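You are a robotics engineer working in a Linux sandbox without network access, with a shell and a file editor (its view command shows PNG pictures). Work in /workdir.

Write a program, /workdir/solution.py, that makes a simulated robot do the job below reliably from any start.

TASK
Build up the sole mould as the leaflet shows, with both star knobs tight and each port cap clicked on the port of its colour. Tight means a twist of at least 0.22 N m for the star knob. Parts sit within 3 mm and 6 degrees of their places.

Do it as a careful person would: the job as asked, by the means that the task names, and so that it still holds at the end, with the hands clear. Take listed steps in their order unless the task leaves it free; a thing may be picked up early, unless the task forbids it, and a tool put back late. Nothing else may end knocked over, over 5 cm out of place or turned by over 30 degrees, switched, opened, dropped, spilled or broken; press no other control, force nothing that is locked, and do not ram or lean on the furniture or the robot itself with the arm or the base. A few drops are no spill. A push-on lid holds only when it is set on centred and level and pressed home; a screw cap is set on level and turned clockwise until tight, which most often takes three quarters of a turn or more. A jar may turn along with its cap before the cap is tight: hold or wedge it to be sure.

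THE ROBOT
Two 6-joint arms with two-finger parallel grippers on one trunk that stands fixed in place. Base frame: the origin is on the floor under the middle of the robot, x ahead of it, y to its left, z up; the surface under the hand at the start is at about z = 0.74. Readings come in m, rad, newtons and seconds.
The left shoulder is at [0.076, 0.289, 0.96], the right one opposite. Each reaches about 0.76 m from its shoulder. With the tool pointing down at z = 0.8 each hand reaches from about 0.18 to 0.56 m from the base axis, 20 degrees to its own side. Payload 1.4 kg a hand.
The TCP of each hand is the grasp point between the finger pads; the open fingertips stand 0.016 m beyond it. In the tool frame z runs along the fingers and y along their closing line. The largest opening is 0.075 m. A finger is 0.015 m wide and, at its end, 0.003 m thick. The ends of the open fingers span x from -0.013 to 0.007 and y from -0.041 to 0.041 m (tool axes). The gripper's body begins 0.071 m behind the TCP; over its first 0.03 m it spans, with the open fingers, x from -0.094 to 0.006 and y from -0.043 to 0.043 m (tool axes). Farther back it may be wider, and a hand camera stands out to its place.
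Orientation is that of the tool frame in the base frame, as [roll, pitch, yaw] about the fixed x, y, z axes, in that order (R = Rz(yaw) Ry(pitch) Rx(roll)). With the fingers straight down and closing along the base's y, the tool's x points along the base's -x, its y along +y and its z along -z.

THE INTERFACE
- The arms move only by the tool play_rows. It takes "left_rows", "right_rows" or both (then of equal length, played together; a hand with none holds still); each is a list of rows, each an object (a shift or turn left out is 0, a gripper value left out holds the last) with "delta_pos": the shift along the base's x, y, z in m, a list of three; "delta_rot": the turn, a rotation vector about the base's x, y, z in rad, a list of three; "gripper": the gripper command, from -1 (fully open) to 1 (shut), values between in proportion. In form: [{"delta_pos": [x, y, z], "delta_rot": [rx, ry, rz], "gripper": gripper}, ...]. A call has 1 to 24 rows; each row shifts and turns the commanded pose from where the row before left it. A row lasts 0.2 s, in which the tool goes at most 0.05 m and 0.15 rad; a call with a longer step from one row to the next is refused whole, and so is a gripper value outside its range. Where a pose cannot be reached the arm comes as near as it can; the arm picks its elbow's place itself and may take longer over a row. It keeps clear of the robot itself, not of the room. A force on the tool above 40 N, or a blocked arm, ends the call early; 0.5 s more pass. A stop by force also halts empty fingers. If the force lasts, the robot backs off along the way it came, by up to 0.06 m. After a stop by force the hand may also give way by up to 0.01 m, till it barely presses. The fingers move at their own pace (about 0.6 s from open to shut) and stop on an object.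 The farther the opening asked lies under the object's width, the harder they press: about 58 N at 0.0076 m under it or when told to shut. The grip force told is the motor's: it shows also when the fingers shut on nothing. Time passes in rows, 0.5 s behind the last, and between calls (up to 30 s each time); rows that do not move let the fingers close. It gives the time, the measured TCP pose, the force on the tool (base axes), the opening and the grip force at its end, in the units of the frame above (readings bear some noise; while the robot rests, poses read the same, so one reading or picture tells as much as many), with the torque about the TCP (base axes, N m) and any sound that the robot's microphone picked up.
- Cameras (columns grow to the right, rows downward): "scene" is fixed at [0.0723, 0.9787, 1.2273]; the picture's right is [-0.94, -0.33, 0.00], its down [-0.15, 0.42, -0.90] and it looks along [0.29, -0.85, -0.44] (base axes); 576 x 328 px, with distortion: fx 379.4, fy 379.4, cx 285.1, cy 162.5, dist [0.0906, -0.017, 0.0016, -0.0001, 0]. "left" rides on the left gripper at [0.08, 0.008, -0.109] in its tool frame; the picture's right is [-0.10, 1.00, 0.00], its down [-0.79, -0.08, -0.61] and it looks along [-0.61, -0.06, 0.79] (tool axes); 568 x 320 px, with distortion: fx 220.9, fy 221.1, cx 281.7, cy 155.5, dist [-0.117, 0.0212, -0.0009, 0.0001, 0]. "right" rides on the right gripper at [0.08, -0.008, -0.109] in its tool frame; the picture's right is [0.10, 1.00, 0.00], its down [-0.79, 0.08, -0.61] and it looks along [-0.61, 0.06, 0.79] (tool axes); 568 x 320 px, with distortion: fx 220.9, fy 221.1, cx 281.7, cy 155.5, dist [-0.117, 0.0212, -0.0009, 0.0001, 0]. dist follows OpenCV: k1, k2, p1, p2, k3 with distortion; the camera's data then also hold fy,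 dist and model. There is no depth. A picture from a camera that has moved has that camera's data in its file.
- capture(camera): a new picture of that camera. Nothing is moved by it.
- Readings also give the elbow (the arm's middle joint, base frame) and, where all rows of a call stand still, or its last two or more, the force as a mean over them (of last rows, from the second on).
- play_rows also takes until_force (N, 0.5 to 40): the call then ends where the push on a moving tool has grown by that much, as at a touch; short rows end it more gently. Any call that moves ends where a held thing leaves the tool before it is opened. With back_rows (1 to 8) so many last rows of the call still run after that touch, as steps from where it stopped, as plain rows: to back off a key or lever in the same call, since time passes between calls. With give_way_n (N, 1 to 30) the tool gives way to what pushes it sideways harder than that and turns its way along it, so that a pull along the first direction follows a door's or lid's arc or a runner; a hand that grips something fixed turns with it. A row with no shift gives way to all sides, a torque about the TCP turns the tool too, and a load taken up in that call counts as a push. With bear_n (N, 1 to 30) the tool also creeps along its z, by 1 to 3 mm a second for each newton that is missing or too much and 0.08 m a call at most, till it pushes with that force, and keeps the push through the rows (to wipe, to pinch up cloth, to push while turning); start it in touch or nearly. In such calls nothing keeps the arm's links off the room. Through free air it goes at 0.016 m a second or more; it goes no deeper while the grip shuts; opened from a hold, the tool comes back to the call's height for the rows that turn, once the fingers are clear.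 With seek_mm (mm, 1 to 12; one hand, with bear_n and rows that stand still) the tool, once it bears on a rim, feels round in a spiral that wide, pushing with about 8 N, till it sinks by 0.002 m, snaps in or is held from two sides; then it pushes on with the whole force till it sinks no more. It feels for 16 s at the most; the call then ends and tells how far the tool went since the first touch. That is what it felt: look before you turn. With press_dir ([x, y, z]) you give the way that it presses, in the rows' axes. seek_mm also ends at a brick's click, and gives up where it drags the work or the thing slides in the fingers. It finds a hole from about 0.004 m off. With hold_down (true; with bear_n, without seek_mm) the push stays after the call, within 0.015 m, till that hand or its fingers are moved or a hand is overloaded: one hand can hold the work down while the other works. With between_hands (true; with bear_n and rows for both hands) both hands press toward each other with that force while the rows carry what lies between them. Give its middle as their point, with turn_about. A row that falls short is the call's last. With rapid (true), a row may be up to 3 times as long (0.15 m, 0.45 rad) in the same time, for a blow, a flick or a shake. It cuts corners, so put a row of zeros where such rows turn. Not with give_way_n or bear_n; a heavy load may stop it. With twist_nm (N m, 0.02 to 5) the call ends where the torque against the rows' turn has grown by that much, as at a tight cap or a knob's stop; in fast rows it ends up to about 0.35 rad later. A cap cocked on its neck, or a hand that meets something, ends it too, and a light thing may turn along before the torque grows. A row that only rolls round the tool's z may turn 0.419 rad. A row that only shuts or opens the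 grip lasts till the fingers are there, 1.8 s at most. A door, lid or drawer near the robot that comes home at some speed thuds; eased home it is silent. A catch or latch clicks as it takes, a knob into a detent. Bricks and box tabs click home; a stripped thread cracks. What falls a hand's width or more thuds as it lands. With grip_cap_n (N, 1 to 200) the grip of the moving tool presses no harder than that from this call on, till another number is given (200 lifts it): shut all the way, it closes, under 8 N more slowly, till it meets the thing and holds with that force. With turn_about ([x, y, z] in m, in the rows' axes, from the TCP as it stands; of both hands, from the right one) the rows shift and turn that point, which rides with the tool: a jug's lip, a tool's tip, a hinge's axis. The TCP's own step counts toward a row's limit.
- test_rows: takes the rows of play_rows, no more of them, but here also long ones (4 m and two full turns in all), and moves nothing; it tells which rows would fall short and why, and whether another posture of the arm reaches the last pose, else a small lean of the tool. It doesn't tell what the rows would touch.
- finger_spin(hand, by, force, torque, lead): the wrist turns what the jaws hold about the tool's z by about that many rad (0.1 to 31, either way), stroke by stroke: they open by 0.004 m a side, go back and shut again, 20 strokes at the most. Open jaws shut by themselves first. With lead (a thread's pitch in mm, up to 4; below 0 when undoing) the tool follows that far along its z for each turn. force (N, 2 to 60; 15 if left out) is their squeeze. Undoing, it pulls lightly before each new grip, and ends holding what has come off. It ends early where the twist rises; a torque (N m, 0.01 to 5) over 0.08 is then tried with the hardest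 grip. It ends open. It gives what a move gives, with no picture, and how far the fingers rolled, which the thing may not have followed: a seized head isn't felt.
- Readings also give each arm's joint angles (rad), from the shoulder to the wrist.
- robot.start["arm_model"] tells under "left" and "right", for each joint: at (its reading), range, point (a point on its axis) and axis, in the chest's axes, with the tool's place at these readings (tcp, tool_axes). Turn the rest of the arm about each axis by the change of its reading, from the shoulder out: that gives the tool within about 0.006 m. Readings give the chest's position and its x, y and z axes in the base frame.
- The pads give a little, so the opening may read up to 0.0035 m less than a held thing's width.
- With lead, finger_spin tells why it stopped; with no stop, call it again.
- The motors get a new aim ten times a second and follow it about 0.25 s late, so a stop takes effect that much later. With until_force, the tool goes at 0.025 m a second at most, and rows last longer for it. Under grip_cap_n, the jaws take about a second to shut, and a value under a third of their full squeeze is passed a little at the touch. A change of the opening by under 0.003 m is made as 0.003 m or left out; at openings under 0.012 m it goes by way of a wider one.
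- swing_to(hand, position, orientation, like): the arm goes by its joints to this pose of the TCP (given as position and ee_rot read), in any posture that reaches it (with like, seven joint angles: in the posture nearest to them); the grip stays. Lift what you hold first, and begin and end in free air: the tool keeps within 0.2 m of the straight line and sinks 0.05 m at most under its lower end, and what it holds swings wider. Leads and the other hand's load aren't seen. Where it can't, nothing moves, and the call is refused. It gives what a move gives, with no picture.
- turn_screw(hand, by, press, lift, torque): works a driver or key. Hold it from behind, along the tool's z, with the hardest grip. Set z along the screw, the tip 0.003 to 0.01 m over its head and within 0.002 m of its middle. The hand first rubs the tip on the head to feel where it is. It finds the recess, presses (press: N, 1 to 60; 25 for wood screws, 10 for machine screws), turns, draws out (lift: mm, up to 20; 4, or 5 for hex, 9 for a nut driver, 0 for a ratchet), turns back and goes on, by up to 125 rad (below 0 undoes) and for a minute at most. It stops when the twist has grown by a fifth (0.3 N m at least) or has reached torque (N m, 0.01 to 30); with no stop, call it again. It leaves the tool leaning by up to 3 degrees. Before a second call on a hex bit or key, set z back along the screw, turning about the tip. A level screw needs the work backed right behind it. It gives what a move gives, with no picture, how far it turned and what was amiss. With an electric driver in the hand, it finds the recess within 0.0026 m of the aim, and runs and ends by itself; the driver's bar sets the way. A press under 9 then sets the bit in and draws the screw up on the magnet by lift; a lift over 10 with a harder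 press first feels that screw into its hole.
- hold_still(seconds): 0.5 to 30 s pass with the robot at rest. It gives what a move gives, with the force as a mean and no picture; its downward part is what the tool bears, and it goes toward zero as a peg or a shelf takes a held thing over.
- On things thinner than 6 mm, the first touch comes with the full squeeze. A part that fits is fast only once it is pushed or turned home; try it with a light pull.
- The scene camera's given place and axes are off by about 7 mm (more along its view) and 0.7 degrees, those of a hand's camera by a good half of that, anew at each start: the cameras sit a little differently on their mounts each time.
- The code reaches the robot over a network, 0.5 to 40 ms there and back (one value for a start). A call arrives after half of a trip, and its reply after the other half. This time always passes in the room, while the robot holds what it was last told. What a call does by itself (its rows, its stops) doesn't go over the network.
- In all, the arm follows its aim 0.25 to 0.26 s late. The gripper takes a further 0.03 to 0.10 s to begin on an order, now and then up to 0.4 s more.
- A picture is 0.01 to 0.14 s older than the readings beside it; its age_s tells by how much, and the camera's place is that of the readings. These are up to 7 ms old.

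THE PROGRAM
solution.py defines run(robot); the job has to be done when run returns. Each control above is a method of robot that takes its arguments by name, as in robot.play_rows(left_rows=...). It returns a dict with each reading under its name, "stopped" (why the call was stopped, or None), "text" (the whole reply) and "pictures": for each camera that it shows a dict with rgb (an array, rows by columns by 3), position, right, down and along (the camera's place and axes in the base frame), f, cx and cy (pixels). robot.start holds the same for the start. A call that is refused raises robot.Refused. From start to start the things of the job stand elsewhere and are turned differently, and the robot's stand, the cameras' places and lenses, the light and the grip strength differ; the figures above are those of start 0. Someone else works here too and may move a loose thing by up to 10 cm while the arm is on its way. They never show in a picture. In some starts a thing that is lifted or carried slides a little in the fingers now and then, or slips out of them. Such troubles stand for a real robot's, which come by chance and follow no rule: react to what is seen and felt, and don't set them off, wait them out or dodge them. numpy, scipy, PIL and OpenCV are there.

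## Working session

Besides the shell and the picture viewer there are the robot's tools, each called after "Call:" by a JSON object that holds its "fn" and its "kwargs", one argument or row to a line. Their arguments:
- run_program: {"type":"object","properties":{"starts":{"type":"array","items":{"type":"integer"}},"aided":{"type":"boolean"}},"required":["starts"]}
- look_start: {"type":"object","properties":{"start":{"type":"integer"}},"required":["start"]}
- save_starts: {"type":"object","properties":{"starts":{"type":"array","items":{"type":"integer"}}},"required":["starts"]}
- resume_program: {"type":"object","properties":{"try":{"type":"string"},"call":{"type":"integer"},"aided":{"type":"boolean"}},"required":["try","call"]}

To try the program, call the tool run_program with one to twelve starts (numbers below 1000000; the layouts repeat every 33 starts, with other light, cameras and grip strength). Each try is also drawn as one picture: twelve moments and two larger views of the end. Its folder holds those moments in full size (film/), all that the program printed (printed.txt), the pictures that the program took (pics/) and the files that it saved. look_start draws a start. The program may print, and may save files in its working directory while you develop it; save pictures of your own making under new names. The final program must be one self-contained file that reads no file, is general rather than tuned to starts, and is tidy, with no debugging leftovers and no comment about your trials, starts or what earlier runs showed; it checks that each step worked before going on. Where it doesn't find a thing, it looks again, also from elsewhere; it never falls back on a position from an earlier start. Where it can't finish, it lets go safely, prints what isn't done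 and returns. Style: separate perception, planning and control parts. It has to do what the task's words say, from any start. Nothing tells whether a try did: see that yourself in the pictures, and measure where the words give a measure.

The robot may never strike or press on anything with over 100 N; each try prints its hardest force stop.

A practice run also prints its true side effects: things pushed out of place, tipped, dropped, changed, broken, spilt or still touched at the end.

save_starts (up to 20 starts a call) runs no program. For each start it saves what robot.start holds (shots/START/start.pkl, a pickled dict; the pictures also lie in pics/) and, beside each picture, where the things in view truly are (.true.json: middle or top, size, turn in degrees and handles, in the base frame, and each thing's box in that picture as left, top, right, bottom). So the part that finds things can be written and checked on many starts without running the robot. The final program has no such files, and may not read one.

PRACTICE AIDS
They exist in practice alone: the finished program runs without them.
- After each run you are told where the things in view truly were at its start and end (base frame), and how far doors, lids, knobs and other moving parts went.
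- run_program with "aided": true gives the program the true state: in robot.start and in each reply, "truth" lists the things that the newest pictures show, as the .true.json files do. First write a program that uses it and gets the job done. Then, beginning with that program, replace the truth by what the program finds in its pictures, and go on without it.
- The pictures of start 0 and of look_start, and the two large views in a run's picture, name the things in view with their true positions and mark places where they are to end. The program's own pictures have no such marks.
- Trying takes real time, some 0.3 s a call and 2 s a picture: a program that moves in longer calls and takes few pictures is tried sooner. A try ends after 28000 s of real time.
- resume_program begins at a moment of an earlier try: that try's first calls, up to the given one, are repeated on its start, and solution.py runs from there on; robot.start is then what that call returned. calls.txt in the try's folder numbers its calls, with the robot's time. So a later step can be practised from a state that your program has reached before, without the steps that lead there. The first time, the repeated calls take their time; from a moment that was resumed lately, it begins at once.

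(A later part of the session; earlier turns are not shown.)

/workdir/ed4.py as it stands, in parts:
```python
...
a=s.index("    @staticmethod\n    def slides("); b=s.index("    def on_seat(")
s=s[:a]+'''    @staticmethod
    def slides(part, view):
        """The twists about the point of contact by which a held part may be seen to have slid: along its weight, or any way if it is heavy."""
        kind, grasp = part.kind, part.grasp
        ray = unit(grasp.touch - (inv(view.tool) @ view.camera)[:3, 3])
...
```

Call:
{"fn": "run_program", "kwargs": {
  "starts": [113,114,115,116,118,119,120,121,122,132,138,158]
}}

```text
start 113: the program ran to its end; ended at 2054 s after 1601 calls; force stops 0; side effects: none; picture: runs/063_start113/film.png
truly, at the start (base frame, m): mould base middle [0.397, 0.203, 0.775], turned 41.0 degrees; outer side ring middle [0.294, 0.513, 0.76], turned -88.0 degrees; inner side ring middle [0.377, 0.516, 0.76], turned -88.0 degrees; core plate middle [0.483, 0.52, 0.774], turned -88.0 degrees; heel insert middle [0.284, 0.008, 0.754], turned 174.0 degrees; waist insert middle [0.272, -0.094, 0.754], turned 2.0 degrees; toe insert middle [0.356, -0.205, 0.754], turned -4.0 degrees; vent plug middle [0.378, -0.028, 0.755], turned 5.0 degrees; guide pin middle [0.513, -0.005, 0.777], turned -92.0 degrees; guide pin middle [0.511, -0.047, 0.777], turned -92.0 degrees; guide pin middle [0.51, -0.089, 0.777], turned -92.0 degrees; guide pin middle [0.508, -0.131, 0.777], turned -92.0 degrees; sprue bush middle [0.575, -0.13, 0.751], turned -116.0 degrees; clamp collar middle [0.332, -0.073, 0.752], turned -84.0 degrees; clamp collar middle [0.287, -0.175, 0.752], turned 34.0 degrees; star knob middle [0.437, -0.03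, 0.76], turned 159.0 degrees
truly, at the end (base frame, m): mould base middle [0.397, 0.203, 0.775], turned 41.0 degrees; outer side ring middle [0.415, 0.182, 0.774], turned 40.0 degrees; inner side ring middle [0.379, 0.224, 0.774], turned 41.0 degrees; core plate middle [0.397, 0.202, 0.8], turned 40.0 degrees; guide pin middle [0.431, 0.287, 0.775], turned -16.0 degrees; guide pin middle [0.485, 0.223, 0.775], turned -16.0 degrees; guide pin middle [0.364, 0.119, 0.775], turned -38.0 degrees; sprue bush middle [0.435, 0.235, 0.797], turned -3.0 degrees; clamp collar middle [0.484, 0.276, 0.798], turned -74.0 degrees; clamp collar middle [0.311, 0.129, 0.798], turned 18.0 degrees; star knob middle [0.483, 0.276, 0.814], turned 16.0 degrees; star knob middle [0.311, 0.13, 0.814], turned -124.0 degrees; red port cap middle [0.344, 0.084, 0.774], turned 83.0 degrees; blue port cap middle [0.523, 0.237, 0.774], turned -99.0 degrees; mould plate board middle [0.403, 0.517, 0.75], turned -88.0 degrees; mould parts board middle [0.395, -0.1, 0.751], turned -92.0 degrees
Trying anew: the part has slipped out.
Trying anew: the knob does not go in.
The mould is built up.

start 114: the program ran to its end; ended at 2377 s after 1837 calls; force stops 1, the hardest at 40 N; side effects: none; picture: runs/063_start114/film.png
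truly, at the start (base frame, m): mould base middle [0.421, 0.07, 0.775], turned -164.0 degrees; outer side ring middle [0.344, 0.416, 0.76], turned -103.0 degrees; inner side ring middle [0.43, 0.428, 0.76], turned -104.0 degrees; core plate middle [0.528, 0.372, 0.774], turned -103.0 degrees; heel insert middle [0.337, -0.124, 0.754], turned 108.0 degrees; waist insert middle [0.362, -0.2, 0.754], turned -90.0 degrees; toe insert middle [0.361, -0.294, 0.754], turned -28.0 degrees; vent plug middle [0.408, -0.083, 0.755], turned 163.0 degrees; guide pin middle [0.565, -0.1, 0.777], turned -90.0 degrees; guide pin middle [0.565, -0.142, 0.777], turned -90.0 degrees; guide pin middle [0.565, -0.184, 0.777], turned -90.0 degrees; guide pin middle [0.565, -0.226, 0.777], turned -90.0 degrees; sprue bush middle [0.622, -0.251, 0.752], turned 89.0 degrees; clamp collar middle [0.434, -0.131, 0.752], turned 127.0 degrees; clamp collar middle [0.435, -0.204, 0.752], turned -90.0 degrees; star knob middle [0.498, -0.11, 0.76], turned -90.0 degrees
truly, at the end (base frame, m): mould base middle [0.421, 0.07, 0.775], turned -164.0 degrees; outer side ring middle [0.413, 0.097, 0.774], turned -164.0 degrees; core plate middle [0.42, 0.07, 0.8], turned -164.0 degrees; guide pin middle [0.332, 0.089, 0.775], turned 73.0 degrees; guide pin middle [0.509, 0.052, 0.775], turned -131.0 degrees; guide pin middle [0.355, 0.008, 0.775], turned -41.0 degrees; sprue bush middle [0.372, 0.056, 0.797], turned -177.0 degrees; clamp collar middle [0.53, 0.101, 0.798], turned -103.0 degrees; clamp collar middle [0.313, 0.039, 0.798], turned 144.0 degrees; star knob middle [0.53, 0.101, 0.814], turned -57.0 degrees; star knob middle [0.312, 0.039, 0.814], turned 176.0 degrees; blue port cap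 middle [0.292, 0.092, 0.774], turned -166.0 degrees; mould plate board middle [0.451, 0.39, 0.75], turned -103.0 degrees; mould parts board middle [0.45, -0.2, 0.751], turned -90.0 degrees
Trying anew: the part has slipped out.
Trying anew: the heel is no longer there.
Trying anew: the fingers missed the knob.
The mould is built up.

start 115: the program ran to its end; ended at 2065 s after 1593 calls; force stops 2, the hardest at 51 N; side effects: none; picture: runs/063_start115/film.png
truly, at the start (base frame, m): mould base middle [0.35, 0.12, 0.775], turned -10.0 degrees; outer side ring middle [0.228, 0.431, 0.76], turned 106.0 degrees; inner side ring middle [0.322, 0.398, 0.76], turned -89.0 degrees; core plate middle [0.429, 0.399, 0.774], turned -89.0 degrees; heel insert middle [0.193, -0.129, 0.754], turned 142.0 degrees; waist insert middle [0.25, -0.205, 0.754], turned -89.0 degrees; toe insert middle [0.251, -0.287, 0.754], turned -89.0 degrees; vent plug middle [0.322, -0.099, 0.755], turned -89.0 degrees; guide pin middle [0.452, -0.102, 0.777], turned -89.0 degrees; guide pin middle [0.452, -0.144, 0.777], turned -89.0 degrees; guide pin middle [0.453, -0.186, 0.777], turned -89.0 degrees; guide pin middle [0.453, -0.228, 0.777], turned -89.0 degrees; sprue bush middle [0.526, -0.24, 0.751], turned -128.0 degrees; clamp collar middle [0.298, -0.14, 0.752], turned 11.0 degrees; clamp collar middle [0.332, -0.215, 0.752], turned -53.0 degrees; star knob middle [0.385, -0.113, 0.76], turned -89.0 degrees
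truly, at the end (base frame, m): mould base middle [0.35, 0.12, 0.775], turned -10.0 degrees; outer side ring middle [0.345, 0.092, 0.774], turned -10.0 degrees; inner side ring middle [0.355, 0.147, 0.774], turned -10.0 degrees; core plate middle [0.35, 0.12, 0.8], turned -10.0 degrees; guide pin middle [0.278, 0.175, 0.775], turned 114.0 degrees; guide pin middle [0.436, 0.148, 0.775], turned -156.0 degrees; guide pin middle [0.422, 0.065, 0.775], turned 92.0 degrees; sprue bush middle [0.398, 0.111, 0.797], turned -72.0 degrees; clamp collar middle [0.238, 0.139, 0.798], turned -94.0 degrees; clamp collar middle [0.462, 0.101, 0.798], turned 41.0 degrees; star knob middle [0.238, 0.139, 0.814], turned -32.0 degrees; star knob middle [0.461, 0.101, 0.814], turned -108.0 degrees; red port cap middle [0.224, 0.084, 0.774], turned 8.0 degrees; blue port cap middle [0.457, 0.045, 0.774], turned -20.0 degrees; mould plate board middle [0.349, 0.398, 0.75], turned -89.0 degrees; mould parts board middle [0.338, -0.203, 0.751], turned -89.0 degrees
Trying anew: the part has slipped out.
Trying anew: the red cap does not go in.
Trying anew: the red cap does not go in.
The mould is built up.

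start 116: the program ran to its end; ended at 2311 s after 1799 calls; force stops 0; side effects: none; picture: runs/063_start116/film.png
truly, at the start (base frame, m): mould base middle [0.535, 0.15, 0.775], turned -90.0 degrees; outer side ring middle [0.4, 0.474, 0.76], turned -92.0 degrees; inner side ring middle [0.479, 0.425, 0.76], turned 83.0 degrees; core plate middle [0.589, 0.467, 0.774], turned -92.0 degrees; heel insert middle [0.412, -0.067, 0.754], turned -90.0 degrees; waist insert middle [0.412, -0.15, 0.754], turned -90.0 degrees; toe insert middle [0.39, -0.221, 0.754], turned 1.0 degrees; vent plug middle [0.435, 0.0, 0.747], turned -159.0 degrees; guide pin middle [0.615, -0.05, 0.777], turned -90.0 degrees; guide pin middle [0.615, -0.092, 0.777], turned -90.0 degrees; guide pin middle [0.615, -0.134, 0.777], turned -90.0 degrees; guide pin middle [0.615, -0.176, 0.777], turned -90.0 degrees; sprue bush middle [0.673, -0.241, 0.752], turned 89.0 degrees; clamp collar middle [0.496, -0.079, 0.752], turned 166.0 degrees; clamp collar middle [0.522, -0.254, 0.752], turned -114.0 degrees; star knob middle [0.553, 0.001, 0.756], turned 180.0 degrees
truly, at the end (base frame, m): mould base middle [0.535, 0.15, 0.775], turned -90.0 degrees; outer side ring middle [0.507, 0.15, 0.774], turned -90.0 degrees; inner side ring middle [0.562, 0.15, 0.774], turned -90.0 degrees; core plate middle [0.534, 0.149, 0.8], turned -90.0 degrees; guide pin middle [0.493, 0.07, 0.775], turned -79.0 degrees; guide pin middle [0.577, 0.07, 0.775], turned -79.0 degrees; sprue bush middle [0.534, 0.099, 0.797], turned 113.0 degrees; clamp collar middle [0.535, 0.037, 0.798], turned 45.0 degrees; star knob middle [0.535, 0.037, 0.814], turned -180.0 degrees;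 blue port cap middle [0.479, 0.032, 0.774], turned 173.0 degrees; mould plate board middle [0.51, 0.47, 0.75], turned -92.0 degrees; mould parts board middle [0.5, -0.151, 0.751], turned -90.0 degrees
The mould is built up.

start 118: the program ran to its end; ended at 2606 s after 2089 calls; force stops 0; side effects: none; picture: runs/063_start118/film.png
truly, at the start (base frame, m): mould base middle [0.493, 0.103, 0.775], turned -81.0 degrees; outer side ring middle [0.351, 0.437, 0.76], turned -99.0 degrees; inner side ring middle [0.433, 0.424, 0.76], turned -99.0 degrees; core plate middle [0.538, 0.408, 0.774], turned -99.0 degrees; heel insert middle [0.319, -0.12, 0.754], turned 133.0 degrees; waist insert middle [0.382, -0.205, 0.754], turned 78.0 degrees; toe insert middle [0.362, -0.283, 0.754], turned -90.0 degrees; vent plug middle [0.496, -0.147, 0.755], turned -66.0 degrees; guide pin middle [0.565, -0.1, 0.777], turned -90.0 degrees; guide pin middle [0.565, -0.142, 0.777], turned -90.0 degrees; guide pin middle [0.565, -0.184, 0.777], turned -90.0 degrees; guide pin middle [0.565, -0.226, 0.777], turned -90.0 degrees; sprue bush middle [0.599, -0.29, 0.759], turned 128.0 degrees; clamp collar middle [0.41, -0.145, 0.752], turned 20.0 degrees; clamp collar middle [0.306, -0.29, 0.752], turned -12.0 degrees; star knob middle [0.484, -0.097, 0.76], turned 46.0 degrees
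truly, at the end (base frame, m): mould base middle [0.493, 0.103, 0.775], turned -81.0 degrees; outer side ring middle [0.465, 0.098, 0.774], turned -81.0 degrees; inner side ring middle [0.52, 0.107, 0.774], turned -81.0 degrees; core plate middle [0.492, 0.103, 0.8], turned -81.0 degrees; guide pin middle [0.439, 0.175, 0.775], turned -25.0 degrees; guide pin middle [0.546, 0.03, 0.775], turned 178.0 degrees; guide pin middle [0.463, 0.017, 0.775], turned -70.0 degrees; sprue bush middle [0.499, 0.053, 0.797], turned -179.0 degrees; clamp collar middle [0.476, 0.214, 0.798], turned -32.0 degrees; clamp collar middle [0.51, -0.009, 0.798], turned -149.0 degrees; star knob middle [0.51, -0.009, 0.814], turned 53.0 degrees; star knob middle [0.475, 0.215, 0.814], turned -30.0 degrees; red port cap middle [0.419, 0.211, 0.774], turned -8.0 degrees; blue port cap middle [0.455, -0.022, 0.774], turned -17.0 degrees; mould plate board middle [0.459, 0.421, 0.75], turned -99.0 degrees; mould parts board middle [0.45, -0.2, 0.751], turned -90.0 degrees
Trying anew: the pin does not go in.
The mould is built up.

start 119: the program ran to its end; ended at 2168 s after 1649 calls; force stops 0; side effects: none; picture: runs/063_start119/film.png
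truly, at the start (base frame, m): mould base middle [0.5, 0.147, 0.775], turned -165.0 degrees; outer side ring middle [0.362, 0.509, 0.76], turned -73.0 degrees; inner side ring middle [0.473, 0.457, 0.76], turned -93.0 degrees; core plate middle [0.58, 0.452, 0.774], turned -93.0 degrees; heel insert middle [0.367, -0.016, 0.753], turned 137.0 degrees; waist insert middle [0.412, -0.15, 0.754], turned -90.0 degrees; toe insert middle [0.431, -0.246, 0.754], turned 152.0 degrees; vent plug middle [0.431, -0.051, 0.755], turned 29.0 degrees; guide pin middle [0.615, -0.05, 0.777], turned -90.0 degrees; guide pin middle [0.615, -0.092, 0.777], turned -90.0 degrees; guide pin middle [0.615, -0.134, 0.777], turned -90.0 degrees; guide pin middle [0.615, -0.176, 0.777], turned -90.0 degrees; sprue bush middle [0.55, -0.25, 0.759], turned 20.0 degrees; clamp collar middle [0.501, -0.11, 0.752], turned 74.0 degrees; clamp collar middle [0.353, -0.163, 0.752], turned 53.0 degrees; star knob middle [0.532, -0.029, 0.76], turned -60.0 degrees
truly, at the end (base frame, m): mould base middle [0.5, 0.147, 0.775], turned -165.0 degrees; outer side ring middle [0.492, 0.174, 0.774], turned -165.0 degrees; inner side ring middle [0.507, 0.121, 0.774], turned -165.0 degrees; core plate middle [0.499, 0.148, 0.8], turned -165.0 degrees; guide pin middle [0.411, 0.167, 0.775], turned -87.0 degrees; guide pin middle [0.588, 0.127, 0.775], turned -41.0 degrees; guide pin middle [0.433, 0.086, 0.775], turned -109.0 degrees; sprue bush middle [0.451, 0.134, 0.797], turned -168.0 degrees; clamp collar middle [0.609, 0.176, 0.798], turned -5.0 degrees; clamp collar middle [0.391, 0.118, 0.798], turned -143.0 degrees; star knob middle [0.609, 0.176, 0.814], turned -48.0 degrees; star knob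 middle [0.39, 0.118, 0.814], turned -44.0 degrees; red port cap middle [0.599, 0.232, 0.774], turned -63.0 degrees; blue port cap middle [0.371, 0.171, 0.774], turned 20.0 degrees; mould plate board middle [0.5, 0.456, 0.75], turned -93.0 degrees; mould parts board middle [0.5, -0.151, 0.751], turned -90.0 degrees
The mould is built up.

start 120: the program ran to its end; ended at 2021 s after 1585 calls; force stops 0; side effects: none; picture: runs/063_start120/film.png
truly, at the start (base frame, m): mould base middle [0.486, 0.244, 0.775], turned -92.0 degrees; outer side ring middle [0.334, 0.577, 0.76], turned -96.0 degrees; inner side ring middle [0.417, 0.568, 0.76], turned -96.0 degrees; core plate middle [0.523, 0.556, 0.774], turned -96.0 degrees; heel insert middle [0.313, 0.038, 0.754], turned -106.0 degrees; waist insert middle [0.362, -0.05, 0.754], turned -90.0 degrees; toe insert middle [0.349, -0.131, 0.754], turned -159.0 degrees; vent plug middle [0.422, -0.003, 0.755], turned 120.0 degrees; guide pin middle [0.565, 0.05, 0.777], turned -90.0 degrees; guide pin middle [0.565, 0.008, 0.777], turned -90.0 degrees; guide pin middle [0.565, -0.034, 0.777], turned -90.0 degrees; guide pin middle [0.565, -0.076, 0.777], turned -90.0 degrees; sprue bush middle [0.528, -0.125, 0.759], turned -136.0 degrees; clamp collar middle [0.371, 0.096, 0.744], turned -105.0 degrees; clamp collar middle [0.518, -0.021, 0.752], turned -137.0 degrees; star knob middle [0.498, 0.04, 0.76], turned -90.0 degrees
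truly, at the end (base frame, m): mould base middle [0.485, 0.244, 0.775], turned -92.0 degrees; outer side ring middle [0.458, 0.245, 0.774], turned -92.0 degrees; inner side ring middle [0.513, 0.242, 0.774], turned -92.0 degrees; core plate middle [0.485, 0.244, 0.8], turned -92.0 degrees; guide pin middle [0.44, 0.166, 0.775], turned -36.0 degrees; guide pin middle [0.524, 0.162, 0.775], turned -126.0 degrees; sprue bush middle [0.483, 0.194, 0.797], turned 61.0 degrees; clamp collar middle [0.49, 0.357, 0.798], turned -119.0 degrees; clamp collar middle [0.481, 0.131, 0.798], turned -8.0 degrees; star knob middle [0.48, 0.131, 0.814], turned 169.0 degrees; star knob middle [0.49, 0.357, 0.814], turned 31.0 degrees; red port cap middle [0.434, 0.364, 0.774], turned -104.0 degrees; blue port cap middle [0.424, 0.129, 0.774], turned 12.0 degrees; mould plate board middle [0.443, 0.565, 0.75], turned -96.0 degrees
The mould is built up.

start 121: the program ran to its end; ended at 1999 s after 1514 calls; force stops 0; side effects: none; picture: runs/063_start121/film.png
truly, at the start (base frame, m): mould base middle [0.43, 0.14, 0.775], turned 17.0 degrees; outer side ring middle [0.318, 0.483, 0.76], turned -107.0 degrees; inner side ring middle [0.432, 0.469, 0.76], turned -90.0 degrees; core plate middle [0.539, 0.469, 0.774], turned -90.0 degrees; heel insert middle [0.324, -0.059, 0.754], turned 80.0 degrees; waist insert middle [0.362, -0.15, 0.754], turned -90.0 degrees; toe insert middle [0.313, -0.221, 0.754], turned 9.0 degrees; vent plug middle [0.383, -0.043, 0.755], turned 19.0 degrees; guide pin middle [0.565, -0.05, 0.777], turned -90.0 degrees; guide pin middle [0.565, -0.092, 0.777], turned -90.0 degrees; guide pin middle [0.565, -0.134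, 0.777], turned -90.0 degrees; guide pin middle [0.565, -0.176, 0.777], turned -90.0 degrees; sprue bush middle [0.486, -0.178, 0.759], turned -91.0 degrees; clamp collar middle [0.435, -0.098, 0.752], turned -90.0 degrees; clamp collar middle [0.535, -0.214, 0.752], turned 106.0 degrees; star knob middle [0.498, -0.06, 0.76], turned -90.0 degrees
truly, at the end (base frame, m): mould base middle [0.43, 0.14, 0.775], turned 17.0 degrees; inner side ring middle [0.422, 0.167, 0.774], turned 17.0 degrees; core plate middle [0.43, 0.141, 0.8], turned 17.0 degrees; guide pin middle [0.494, 0.204, 0.775], turned -40.0 degrees; guide pin middle [0.519, 0.123, 0.775], turned 6.0 degrees; sprue bush middle [0.477, 0.155, 0.797], turned -148.0 degrees; clamp collar middle [0.539, 0.173, 0.798], turned -67.0 degrees; clamp collar middle [0.322, 0.107, 0.798], turned 69.0 degrees; star knob middle [0.538, 0.173, 0.814], turned -77.0 degrees; star knob middle [0.322, 0.107, 0.814], turned -77.0 degrees; blue port cap middle [0.56, 0.121, 0.774], turned -80.0 degrees; mould plate board middle [0.459, 0.469, 0.75], turned -90.0 degrees; mould parts board middle [0.45, -0.15, 0.751], turned -90.0 degrees
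The mould is built up.

start 122: the program ran to its end; ended at 2293 s after 1822 calls; force stops 0; side effects: none; picture: runs/063_start122/film.png
truly, at the start (base frame, m): mould base middle [0.427, 0.12, 0.775], turned 2.0 degrees; outer side ring middle [0.284, 0.453, 0.76], turned -96.0 degrees; inner side ring middle [0.367, 0.445, 0.76], turned -96.0 degrees; core plate middle [0.473, 0.435, 0.774], turned -96.0 degrees; heel insert middle [0.24, -0.097, 0.752], turned -12.0 degrees; waist insert middle [0.272, -0.237, 0.754], turned 73.0 degrees; toe insert middle [0.361, -0.278, 0.754], turned -16.0 degrees; vent plug middle [0.371, -0.04, 0.747], turned 12.0 degrees; guide pin middle [0.515, -0.1, 0.777], turned -90.0 degrees; guide pin middle [0.515, -0.142, 0.777], turned -90.0 degrees; guide pin middle [0.515, -0.184, 0.777], turned -90.0 degrees; guide pin middle [0.515, -0.226, 0.777], turned -90.0 degrees; sprue bush middle [0.515, -0.285, 0.765], turned -90.0 degrees; clamp collar middle [0.426, -0.047, 0.744], turned -85.0 degrees; clamp collar middle [0.385, -0.204, 0.752], turned -90.0 degrees; star knob middle [0.386, -0.141, 0.76], turned 120.0 degrees
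truly, at the end (base frame, m): mould base middle [0.427, 0.12, 0.775], turned 2.0 degrees; outer side ring middle [0.428, 0.092, 0.774], turned 2.0 degrees; inner side ring middle [0.427, 0.147, 0.774], turned 2.0 degrees; core plate middle [0.428, 0.12, 0.8], turned 2.0 degrees; guide pin middle [0.506, 0.164, 0.775], turned -55.0 degrees; guide pin middle [0.509, 0.08, 0.775], turned -32.0 degrees; guide pin middle [0.349, 0.075, 0.775], turned -77.0 degrees; sprue bush middle [0.478, 0.121, 0.797], turned -23.0 degrees; clamp collar middle [0.541, 0.123, 0.798], turned 69.0 degrees; clamp collar middle [0.315, 0.116, 0.798], turned 143.0 degrees; star knob middle [0.54, 0.123, 0.814], turned -168.0 degrees; star knob middle [0.314, 0.117, 0.814], turned -20.0 degrees; red port cap middle [0.311, 0.06, 0.774], turned 63.0 degrees; blue port cap middle [0.547, 0.067, 0.774], turned -56.0 degrees; mould plate board middle [0.393, 0.443, 0.75], turned -96.0 degrees; mould parts board middle [0.399, -0.199, 0.751], turned -90.0 degrees
The mould is built up.

start 132: the program ran to its end; ended at 2421 s after 1873 calls; force stops 1, the hardest at 40 N; side effects: none; picture: runs/063_start132/film.png
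truly, at the start (base frame, m): mould base middle [0.417, 0.159, 0.775], turned 19.0 degrees; outer side ring middle [0.284, 0.432, 0.76], turned -91.0 degrees; inner side ring middle [0.357, 0.485, 0.76], turned 86.0 degrees; core plate middle [0.474, 0.429, 0.774], turned -91.0 degrees; heel insert middle [0.256, -0.055, 0.754], turned -180.0 degrees; waist insert middle [0.312, -0.15, 0.754], turned -90.0 degrees; toe insert middle [0.314, -0.248, 0.754], turned -139.0 degrees; vent plug middle [0.351, -0.025, 0.755], turned 126.0 degrees; guide pin middle [0.515, -0.05, 0.777], turned -90.0 degrees; guide pin middle [0.515, -0.092, 0.777], turned -90.0 degrees; guide pin middle [0.515, -0.134, 0.777], turned -90.0 degrees; guide pin middle [0.515, -0.176, 0.777], turned -90.0 degrees; sprue bush middle [0.515, -0.235, 0.765], turned -90.0 degrees; clamp collar middle [0.385, -0.098, 0.752], turned -90.0 degrees; clamp collar middle [0.567, -0.186, 0.744], turned -56.0 degrees; star knob middle [0.435, -0.024, 0.76], turned 116.0 degrees
truly, at the end (base frame, m): mould base middle [0.417, 0.159, 0.775], turned 19.0 degrees; inner side ring middle [0.407, 0.185, 0.774], turned 19.0 degrees; core plate middle [0.417, 0.16, 0.8], turned 19.0 degrees; guide pin middle [0.478, 0.225, 0.775], turned -37.0 degrees; guide pin middle [0.327, 0.173, 0.775], turned -60.0 degrees; guide pin middle [0.507, 0.146, 0.775], turned -14.0 degrees; guide pin middle [0.356, 0.093, 0.775], turned -59.0 degrees; sprue bush middle [0.465, 0.177, 0.797], turned 98.0 degrees; clamp collar middle [0.524, 0.196, 0.798], turned -48.0 degrees; clamp collar middle [0.31, 0.122, 0.798], turned -19.0 degrees; star knob middle [0.524, 0.196, 0.814], turned -6.0 degrees; star knob middle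 [0.31, 0.122, 0.814], turned -76.0 degrees; red port cap middle [0.324, 0.067, 0.774], turned 109.0 degrees; mould plate board middle [0.394, 0.431, 0.75], turned -91.0 degrees; mould parts board middle [0.4, -0.149, 0.751], turned -90.0 degrees
Trying anew: the fingers missed the sprue.
Trying anew: the fingers missed the sprue.
The mould is built up.

start 138: the program ran to its end; ended at 1272 s after 1138 calls; force stops 0; side effects: none; picture: runs/063_start138/film.png
truly, at the start (base frame, m): mould base middle [0.521, 0.215, 0.775], turned -152.0 degrees; outer side ring middle [0.387, 0.482, 0.76], turned -74.0 degrees; inner side ring middle [0.482, 0.507, 0.76], turned -87.0 degrees; core plate middle [0.588, 0.513, 0.774], turned -87.0 degrees; heel insert middle [0.352, 0.009, 0.754], turned 67.0 degrees; waist insert middle [0.382, -0.11, 0.754], turned -125.0 degrees; toe insert middle [0.373, -0.2, 0.754], turned 166.0 degrees; vent plug middle [0.471, 0.038, 0.747], turned -41.0 degrees; guide pin middle [0.615, 0.0, 0.777], turned -90.0 degrees; guide pin middle [0.615, -0.042, 0.777], turned -90.0 degrees; guide pin middle [0.615, -0.084, 0.777], turned -90.0 degrees; guide pin middle [0.615, -0.126, 0.777], turned -90.0 degrees; sprue bush middle [0.574, -0.193, 0.76], turned 91.0 degrees; clamp collar middle [0.485, -0.048, 0.752], turned -90.0 degrees; clamp collar middle [0.466, -0.171, 0.752], turned -87.0 degrees; star knob middle [0.528, 0.003, 0.76], turned -125.0 degrees
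truly, at the end (base frame, m): mould base middle [0.521, 0.215, 0.775], turned -152.0 degrees; outer side ring middle [0.507, 0.239, 0.774], turned -152.0 degrees; inner side ring middle [0.534, 0.19, 0.774], turned -152.0 degrees; core plate middle [0.52, 0.215, 0.8], turned -152.0 degrees; guide pin middle [0.611, 0.215, 0.775], turned -95.0 degrees; guide pin middle [0.47, 0.14, 0.775], turned -96.0 degrees; sprue bush middle [0.476, 0.191, 0.797], turned 82.0 degrees; clamp collar middle [0.551, 0.132, 0.744], turned 111.0 degrees; clamp collar middle [0.465, -0.171, 0.752], turned -87.0 degrees; star knob middle [0.528, 0.002, 0.76], turned -126.0 degrees; star knob middle [0.424, -0.029, 0.76], turned 21.0 degrees; red port cap middle [0.665, -0.154, 0.749], turned -14.0 degrees; blue port cap middle [0.531, -0.207, 0.757], turned 172.0 degrees; mould plate board middle [0.508, 0.508, 0.75], turned -87.0 degrees
Trying anew: the part has slipped out.
Trying anew: the part has slipped out.
Trying anew: the collar is no longer there.
Trying anew: the collar is no longer there.
Trying anew: the collar is no longer there.
Trying anew: the collar is no longer there.
Trying anew: the collar is no longer there.
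Trying anew: the collar is no longer there.
Trying anew: the collar is no longer there.
Trying anew: the collar is no longer there.
Trying anew: the collar is no longer there.
Trying anew: the collar is no longer there.
Trying anew: the collar is no longer there.
Stopped: the collar does not go onto its seat.
Not done: collar, collar, knob, knob, red cap, blue cap

start 158: the program ran to its end; ended at 2270 s after 1704 calls; force stops 0; side effects: none; picture: runs/063_start158/film.png
truly, at the start (base frame, m): mould base middle [0.437, 0.218, 0.775], turned -165.0 degrees; outer side ring middle [0.305, 0.534, 0.76], turned 86.0 degrees; inner side ring middle [0.433, 0.52, 0.76], turned -91.0 degrees; core plate middle [0.539, 0.518, 0.774], turned -91.0 degrees; heel insert middle [0.358, -0.029, 0.754], turned -28.0 degrees; waist insert middle [0.362, -0.1, 0.754], turned -90.0 degrees; toe insert middle [0.362, -0.183, 0.754], turned -90.0 degrees; vent plug middle [0.415, 0.01, 0.755], turned -158.0 degrees; guide pin middle [0.565, 0.0, 0.777], turned -90.0 degrees; guide pin middle [0.565, -0.042, 0.777], turned -90.0 degrees; guide pin middle [0.565, -0.084, 0.777], turned -90.0 degrees; guide pin middle [0.565, -0.126, 0.777], turned -90.0 degrees; sprue bush middle [0.649, -0.136, 0.751], turned 16.0 degrees; clamp collar middle [0.447, -0.082, 0.752], turned 124.0 degrees; clamp collar middle [0.43, -0.183, 0.752], turned 93.0 degrees; star knob middle [0.486, 0.053, 0.757], turned -3.0 degrees
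truly, at the end (base frame, m): mould base middle [0.437, 0.218, 0.775], turned -165.0 degrees; outer side ring middle [0.43, 0.245, 0.774], turned -165.0 degrees; inner side ring middle [0.444, 0.191, 0.774], turned -165.0 degrees; core plate middle [0.436, 0.218, 0.8], turned -165.0 degrees; guide pin middle [0.503, 0.28, 0.775], turned -154.0 degrees; guide pin middle [0.348, 0.238, 0.775], turned -153.0 degrees; guide pin middle [0.525, 0.198, 0.775], turned -154.0 degrees; guide pin middle [0.37, 0.157, 0.775], turned -19.0 degrees; sprue bush middle [0.388, 0.205, 0.797], turned 99.0 degrees; clamp collar middle [0.546, 0.247, 0.798], turned -76.0 degrees; clamp collar middle [0.328, 0.189, 0.798], turned -23.0 degrees; star knob middle [0.546, 0.248, 0.814], turned -117.0 degrees; star knob middle [0.328, 0.189, 0.814], turned 30.0 degrees; red port cap middle [0.536, 0.303, 0.774], turned -76.0 degrees; blue port cap middle [0.308, 0.241, 0.774], turned -160.0 degrees; mould plate board middle [0.459, 0.52, 0.75], turned -91.0 degrees
Trying anew: the waist is no longer there.
Trying anew: the part has slipped out.
The mould is built up.
```

```bash
cd /workdir && cp solution.py final_063.py && ls runs/063_start138 runs/063_start138/film && ls runs/063_start138/pics | wc -l && ls runs/063_start138/pics | tail -8 && tail -30 runs/063_start138/calls.txt | cut -c1-200
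```

```text
runs/063_start138:
calls.txt
film
film.png
pics
printed.txt
solution.py

runs/063_start138/film:
00_0s.png
01_38s.png
02_106s.png
03_154s.png
04_214s.png
05_295s.png
06_452s.png
07_625s.png
08_818s.png
09_959s.png
10_1119s.png
11_1272s.png
452
974_left.json
974_left.png
983_left.json
983_left.png
986_left.json
986_left.png
989_left.json
989_left.png
1109 1241.5 s capture
1110 1245.4 s play_rows
1111 1246.1 s play_rows
1112 1246.8 s play_rows
1113 1246.8 s capture
1114 1247.7 s play_rows
1115 1248.8 s play_rows
1116 1249.5 s play_rows
1117 1250.2 s play_rows
1118 1250.2 s capture
1119 1251.8 s play_rows
1120 1252.5 s play_rows
1121 1253.2 s play_rows
1122 1253.2 s capture
1123 1256.5 s play_rows
1124 1257.2 s play_rows
1125 1257.2 s capture
1126 1258.1 s play_rows
1127 1259.2 s play_rows
1128 1259.9 s play_rows
1129 1260.6 s play_rows
1130 1260.6 s capture
1131 1262.2 s play_rows
1132 1262.9 s play_rows
1133 1262.9 s capture
1134 1266.6 s play_rows
1135 1267.3 s play_rows
1136 1267.3 s capture
1137 1268.1 s play_rows
1138 1271.6 s play_rows
```

View /workdir/runs/063_start138/film.png

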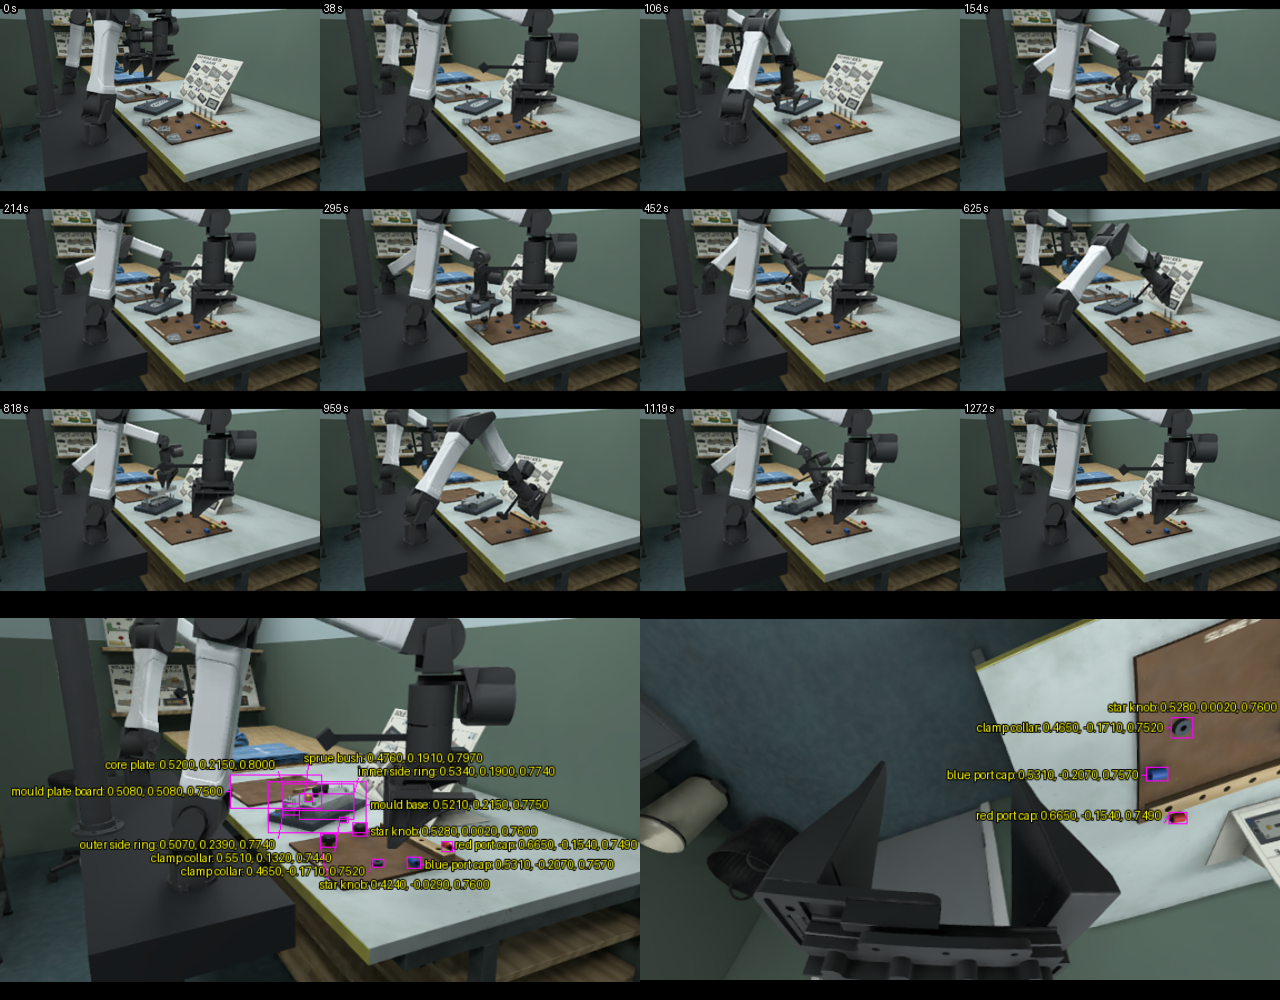

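```bash
cd /workdir && ls runs/063_start138/pics | grep png | sed 's/_.*//' | sort -n | tail -75 | tr '\n' ' '; cat runs/063_start138/pics/1136_left.json | head -c 900; python - <<'E'
import cv2,glob,numpy as np
d='runs/063_start138/pics/'
fs=sorted(glob.glob(d+'*.png'),key=lambda f:int(f.split('/')[-1].split('_')[0]))[-9:]
ims=[]
for f in fs:
    im=cv2.imread(f); cv2.putText(im,f.split('/')[-1],(5,20),0,.6,(0,255,255),2); ims.append(im)
cv2.imwrite('v/a.png',np.vstack([np.hstack(ims[i:i+3]) for i in (0,3,6)]))
E
```

```text
829 834 839 843 847 851 858 862 867 880 885 889 894 897 901 910 915 930 933 938 946 953 957 960 964 967 970 974 983 986 989 1002 1014 1018 1022 1028 1033 1042 1049 1053 1057 1061 1065 1068 1071 1076 1080 1084 1089 1093 1098 1103 1107 1111 1116 1119 1122 1127 1131 1135 1140 1144 1147 1151 1155 1158 1162 1166 1170 1175 1179 1182 1187 1190 1193 cat: runs/063_start138/pics/1136_left.json: No such file or directory
```

View /workdir/v/a.png

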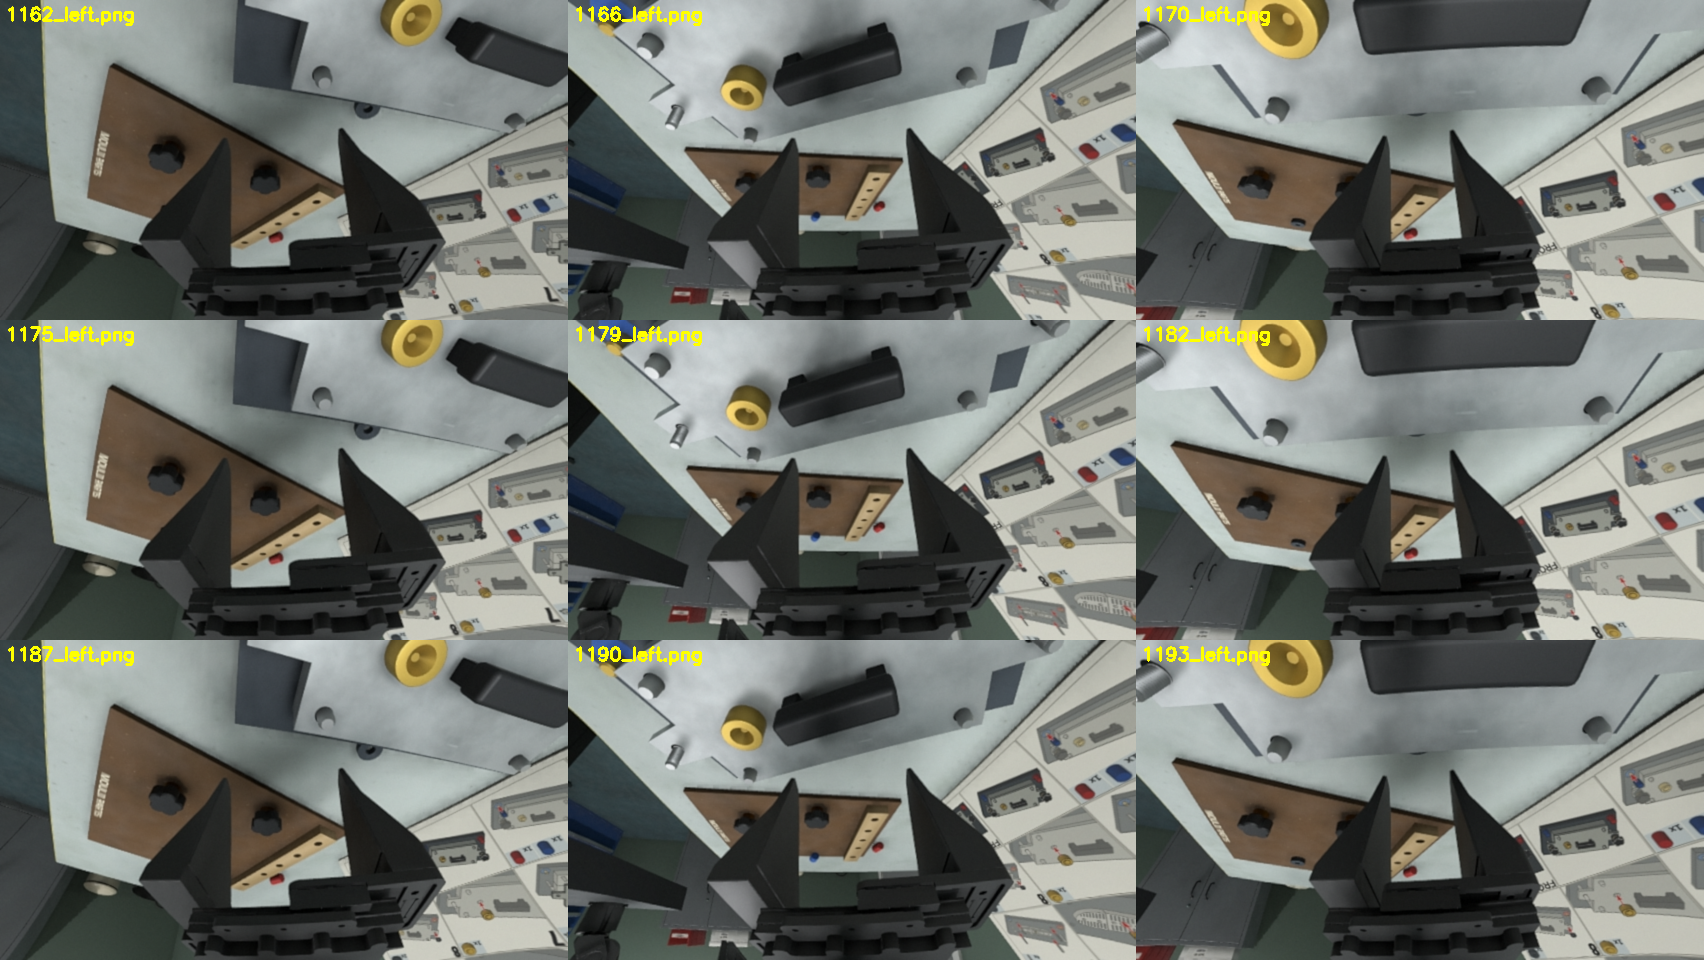

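```bash
cd /workdir && cat > lastpics.py <<'E'
import cv2,glob,sys,numpy as np
rows=[]
for r in sys.argv[1:]:
    fs=sorted(glob.glob(f'runs/{r}/pics/*.png'),key=lambda f:int(f.split('/')[-1].split('_')[0]))
    ims=[]
    for f in (fs[-4],fs[-2],fs[-1]):
        im=cv2.resize(cv2.imread(f),(426,240),interpolation=cv2.INTER_AREA); cv2.putText(im,r[4:]+' '+f.split('/')[-1],(5,15),0,.45,(0,255,255),1); ims.append(im)
    rows.append(np.hstack(ims))
cv2.imwrite('v/a.png',np.vstack(rows))
E
python lastpics.py 063_start114 063_start116 063_start121 063_start132
```

```text
(no output)
```

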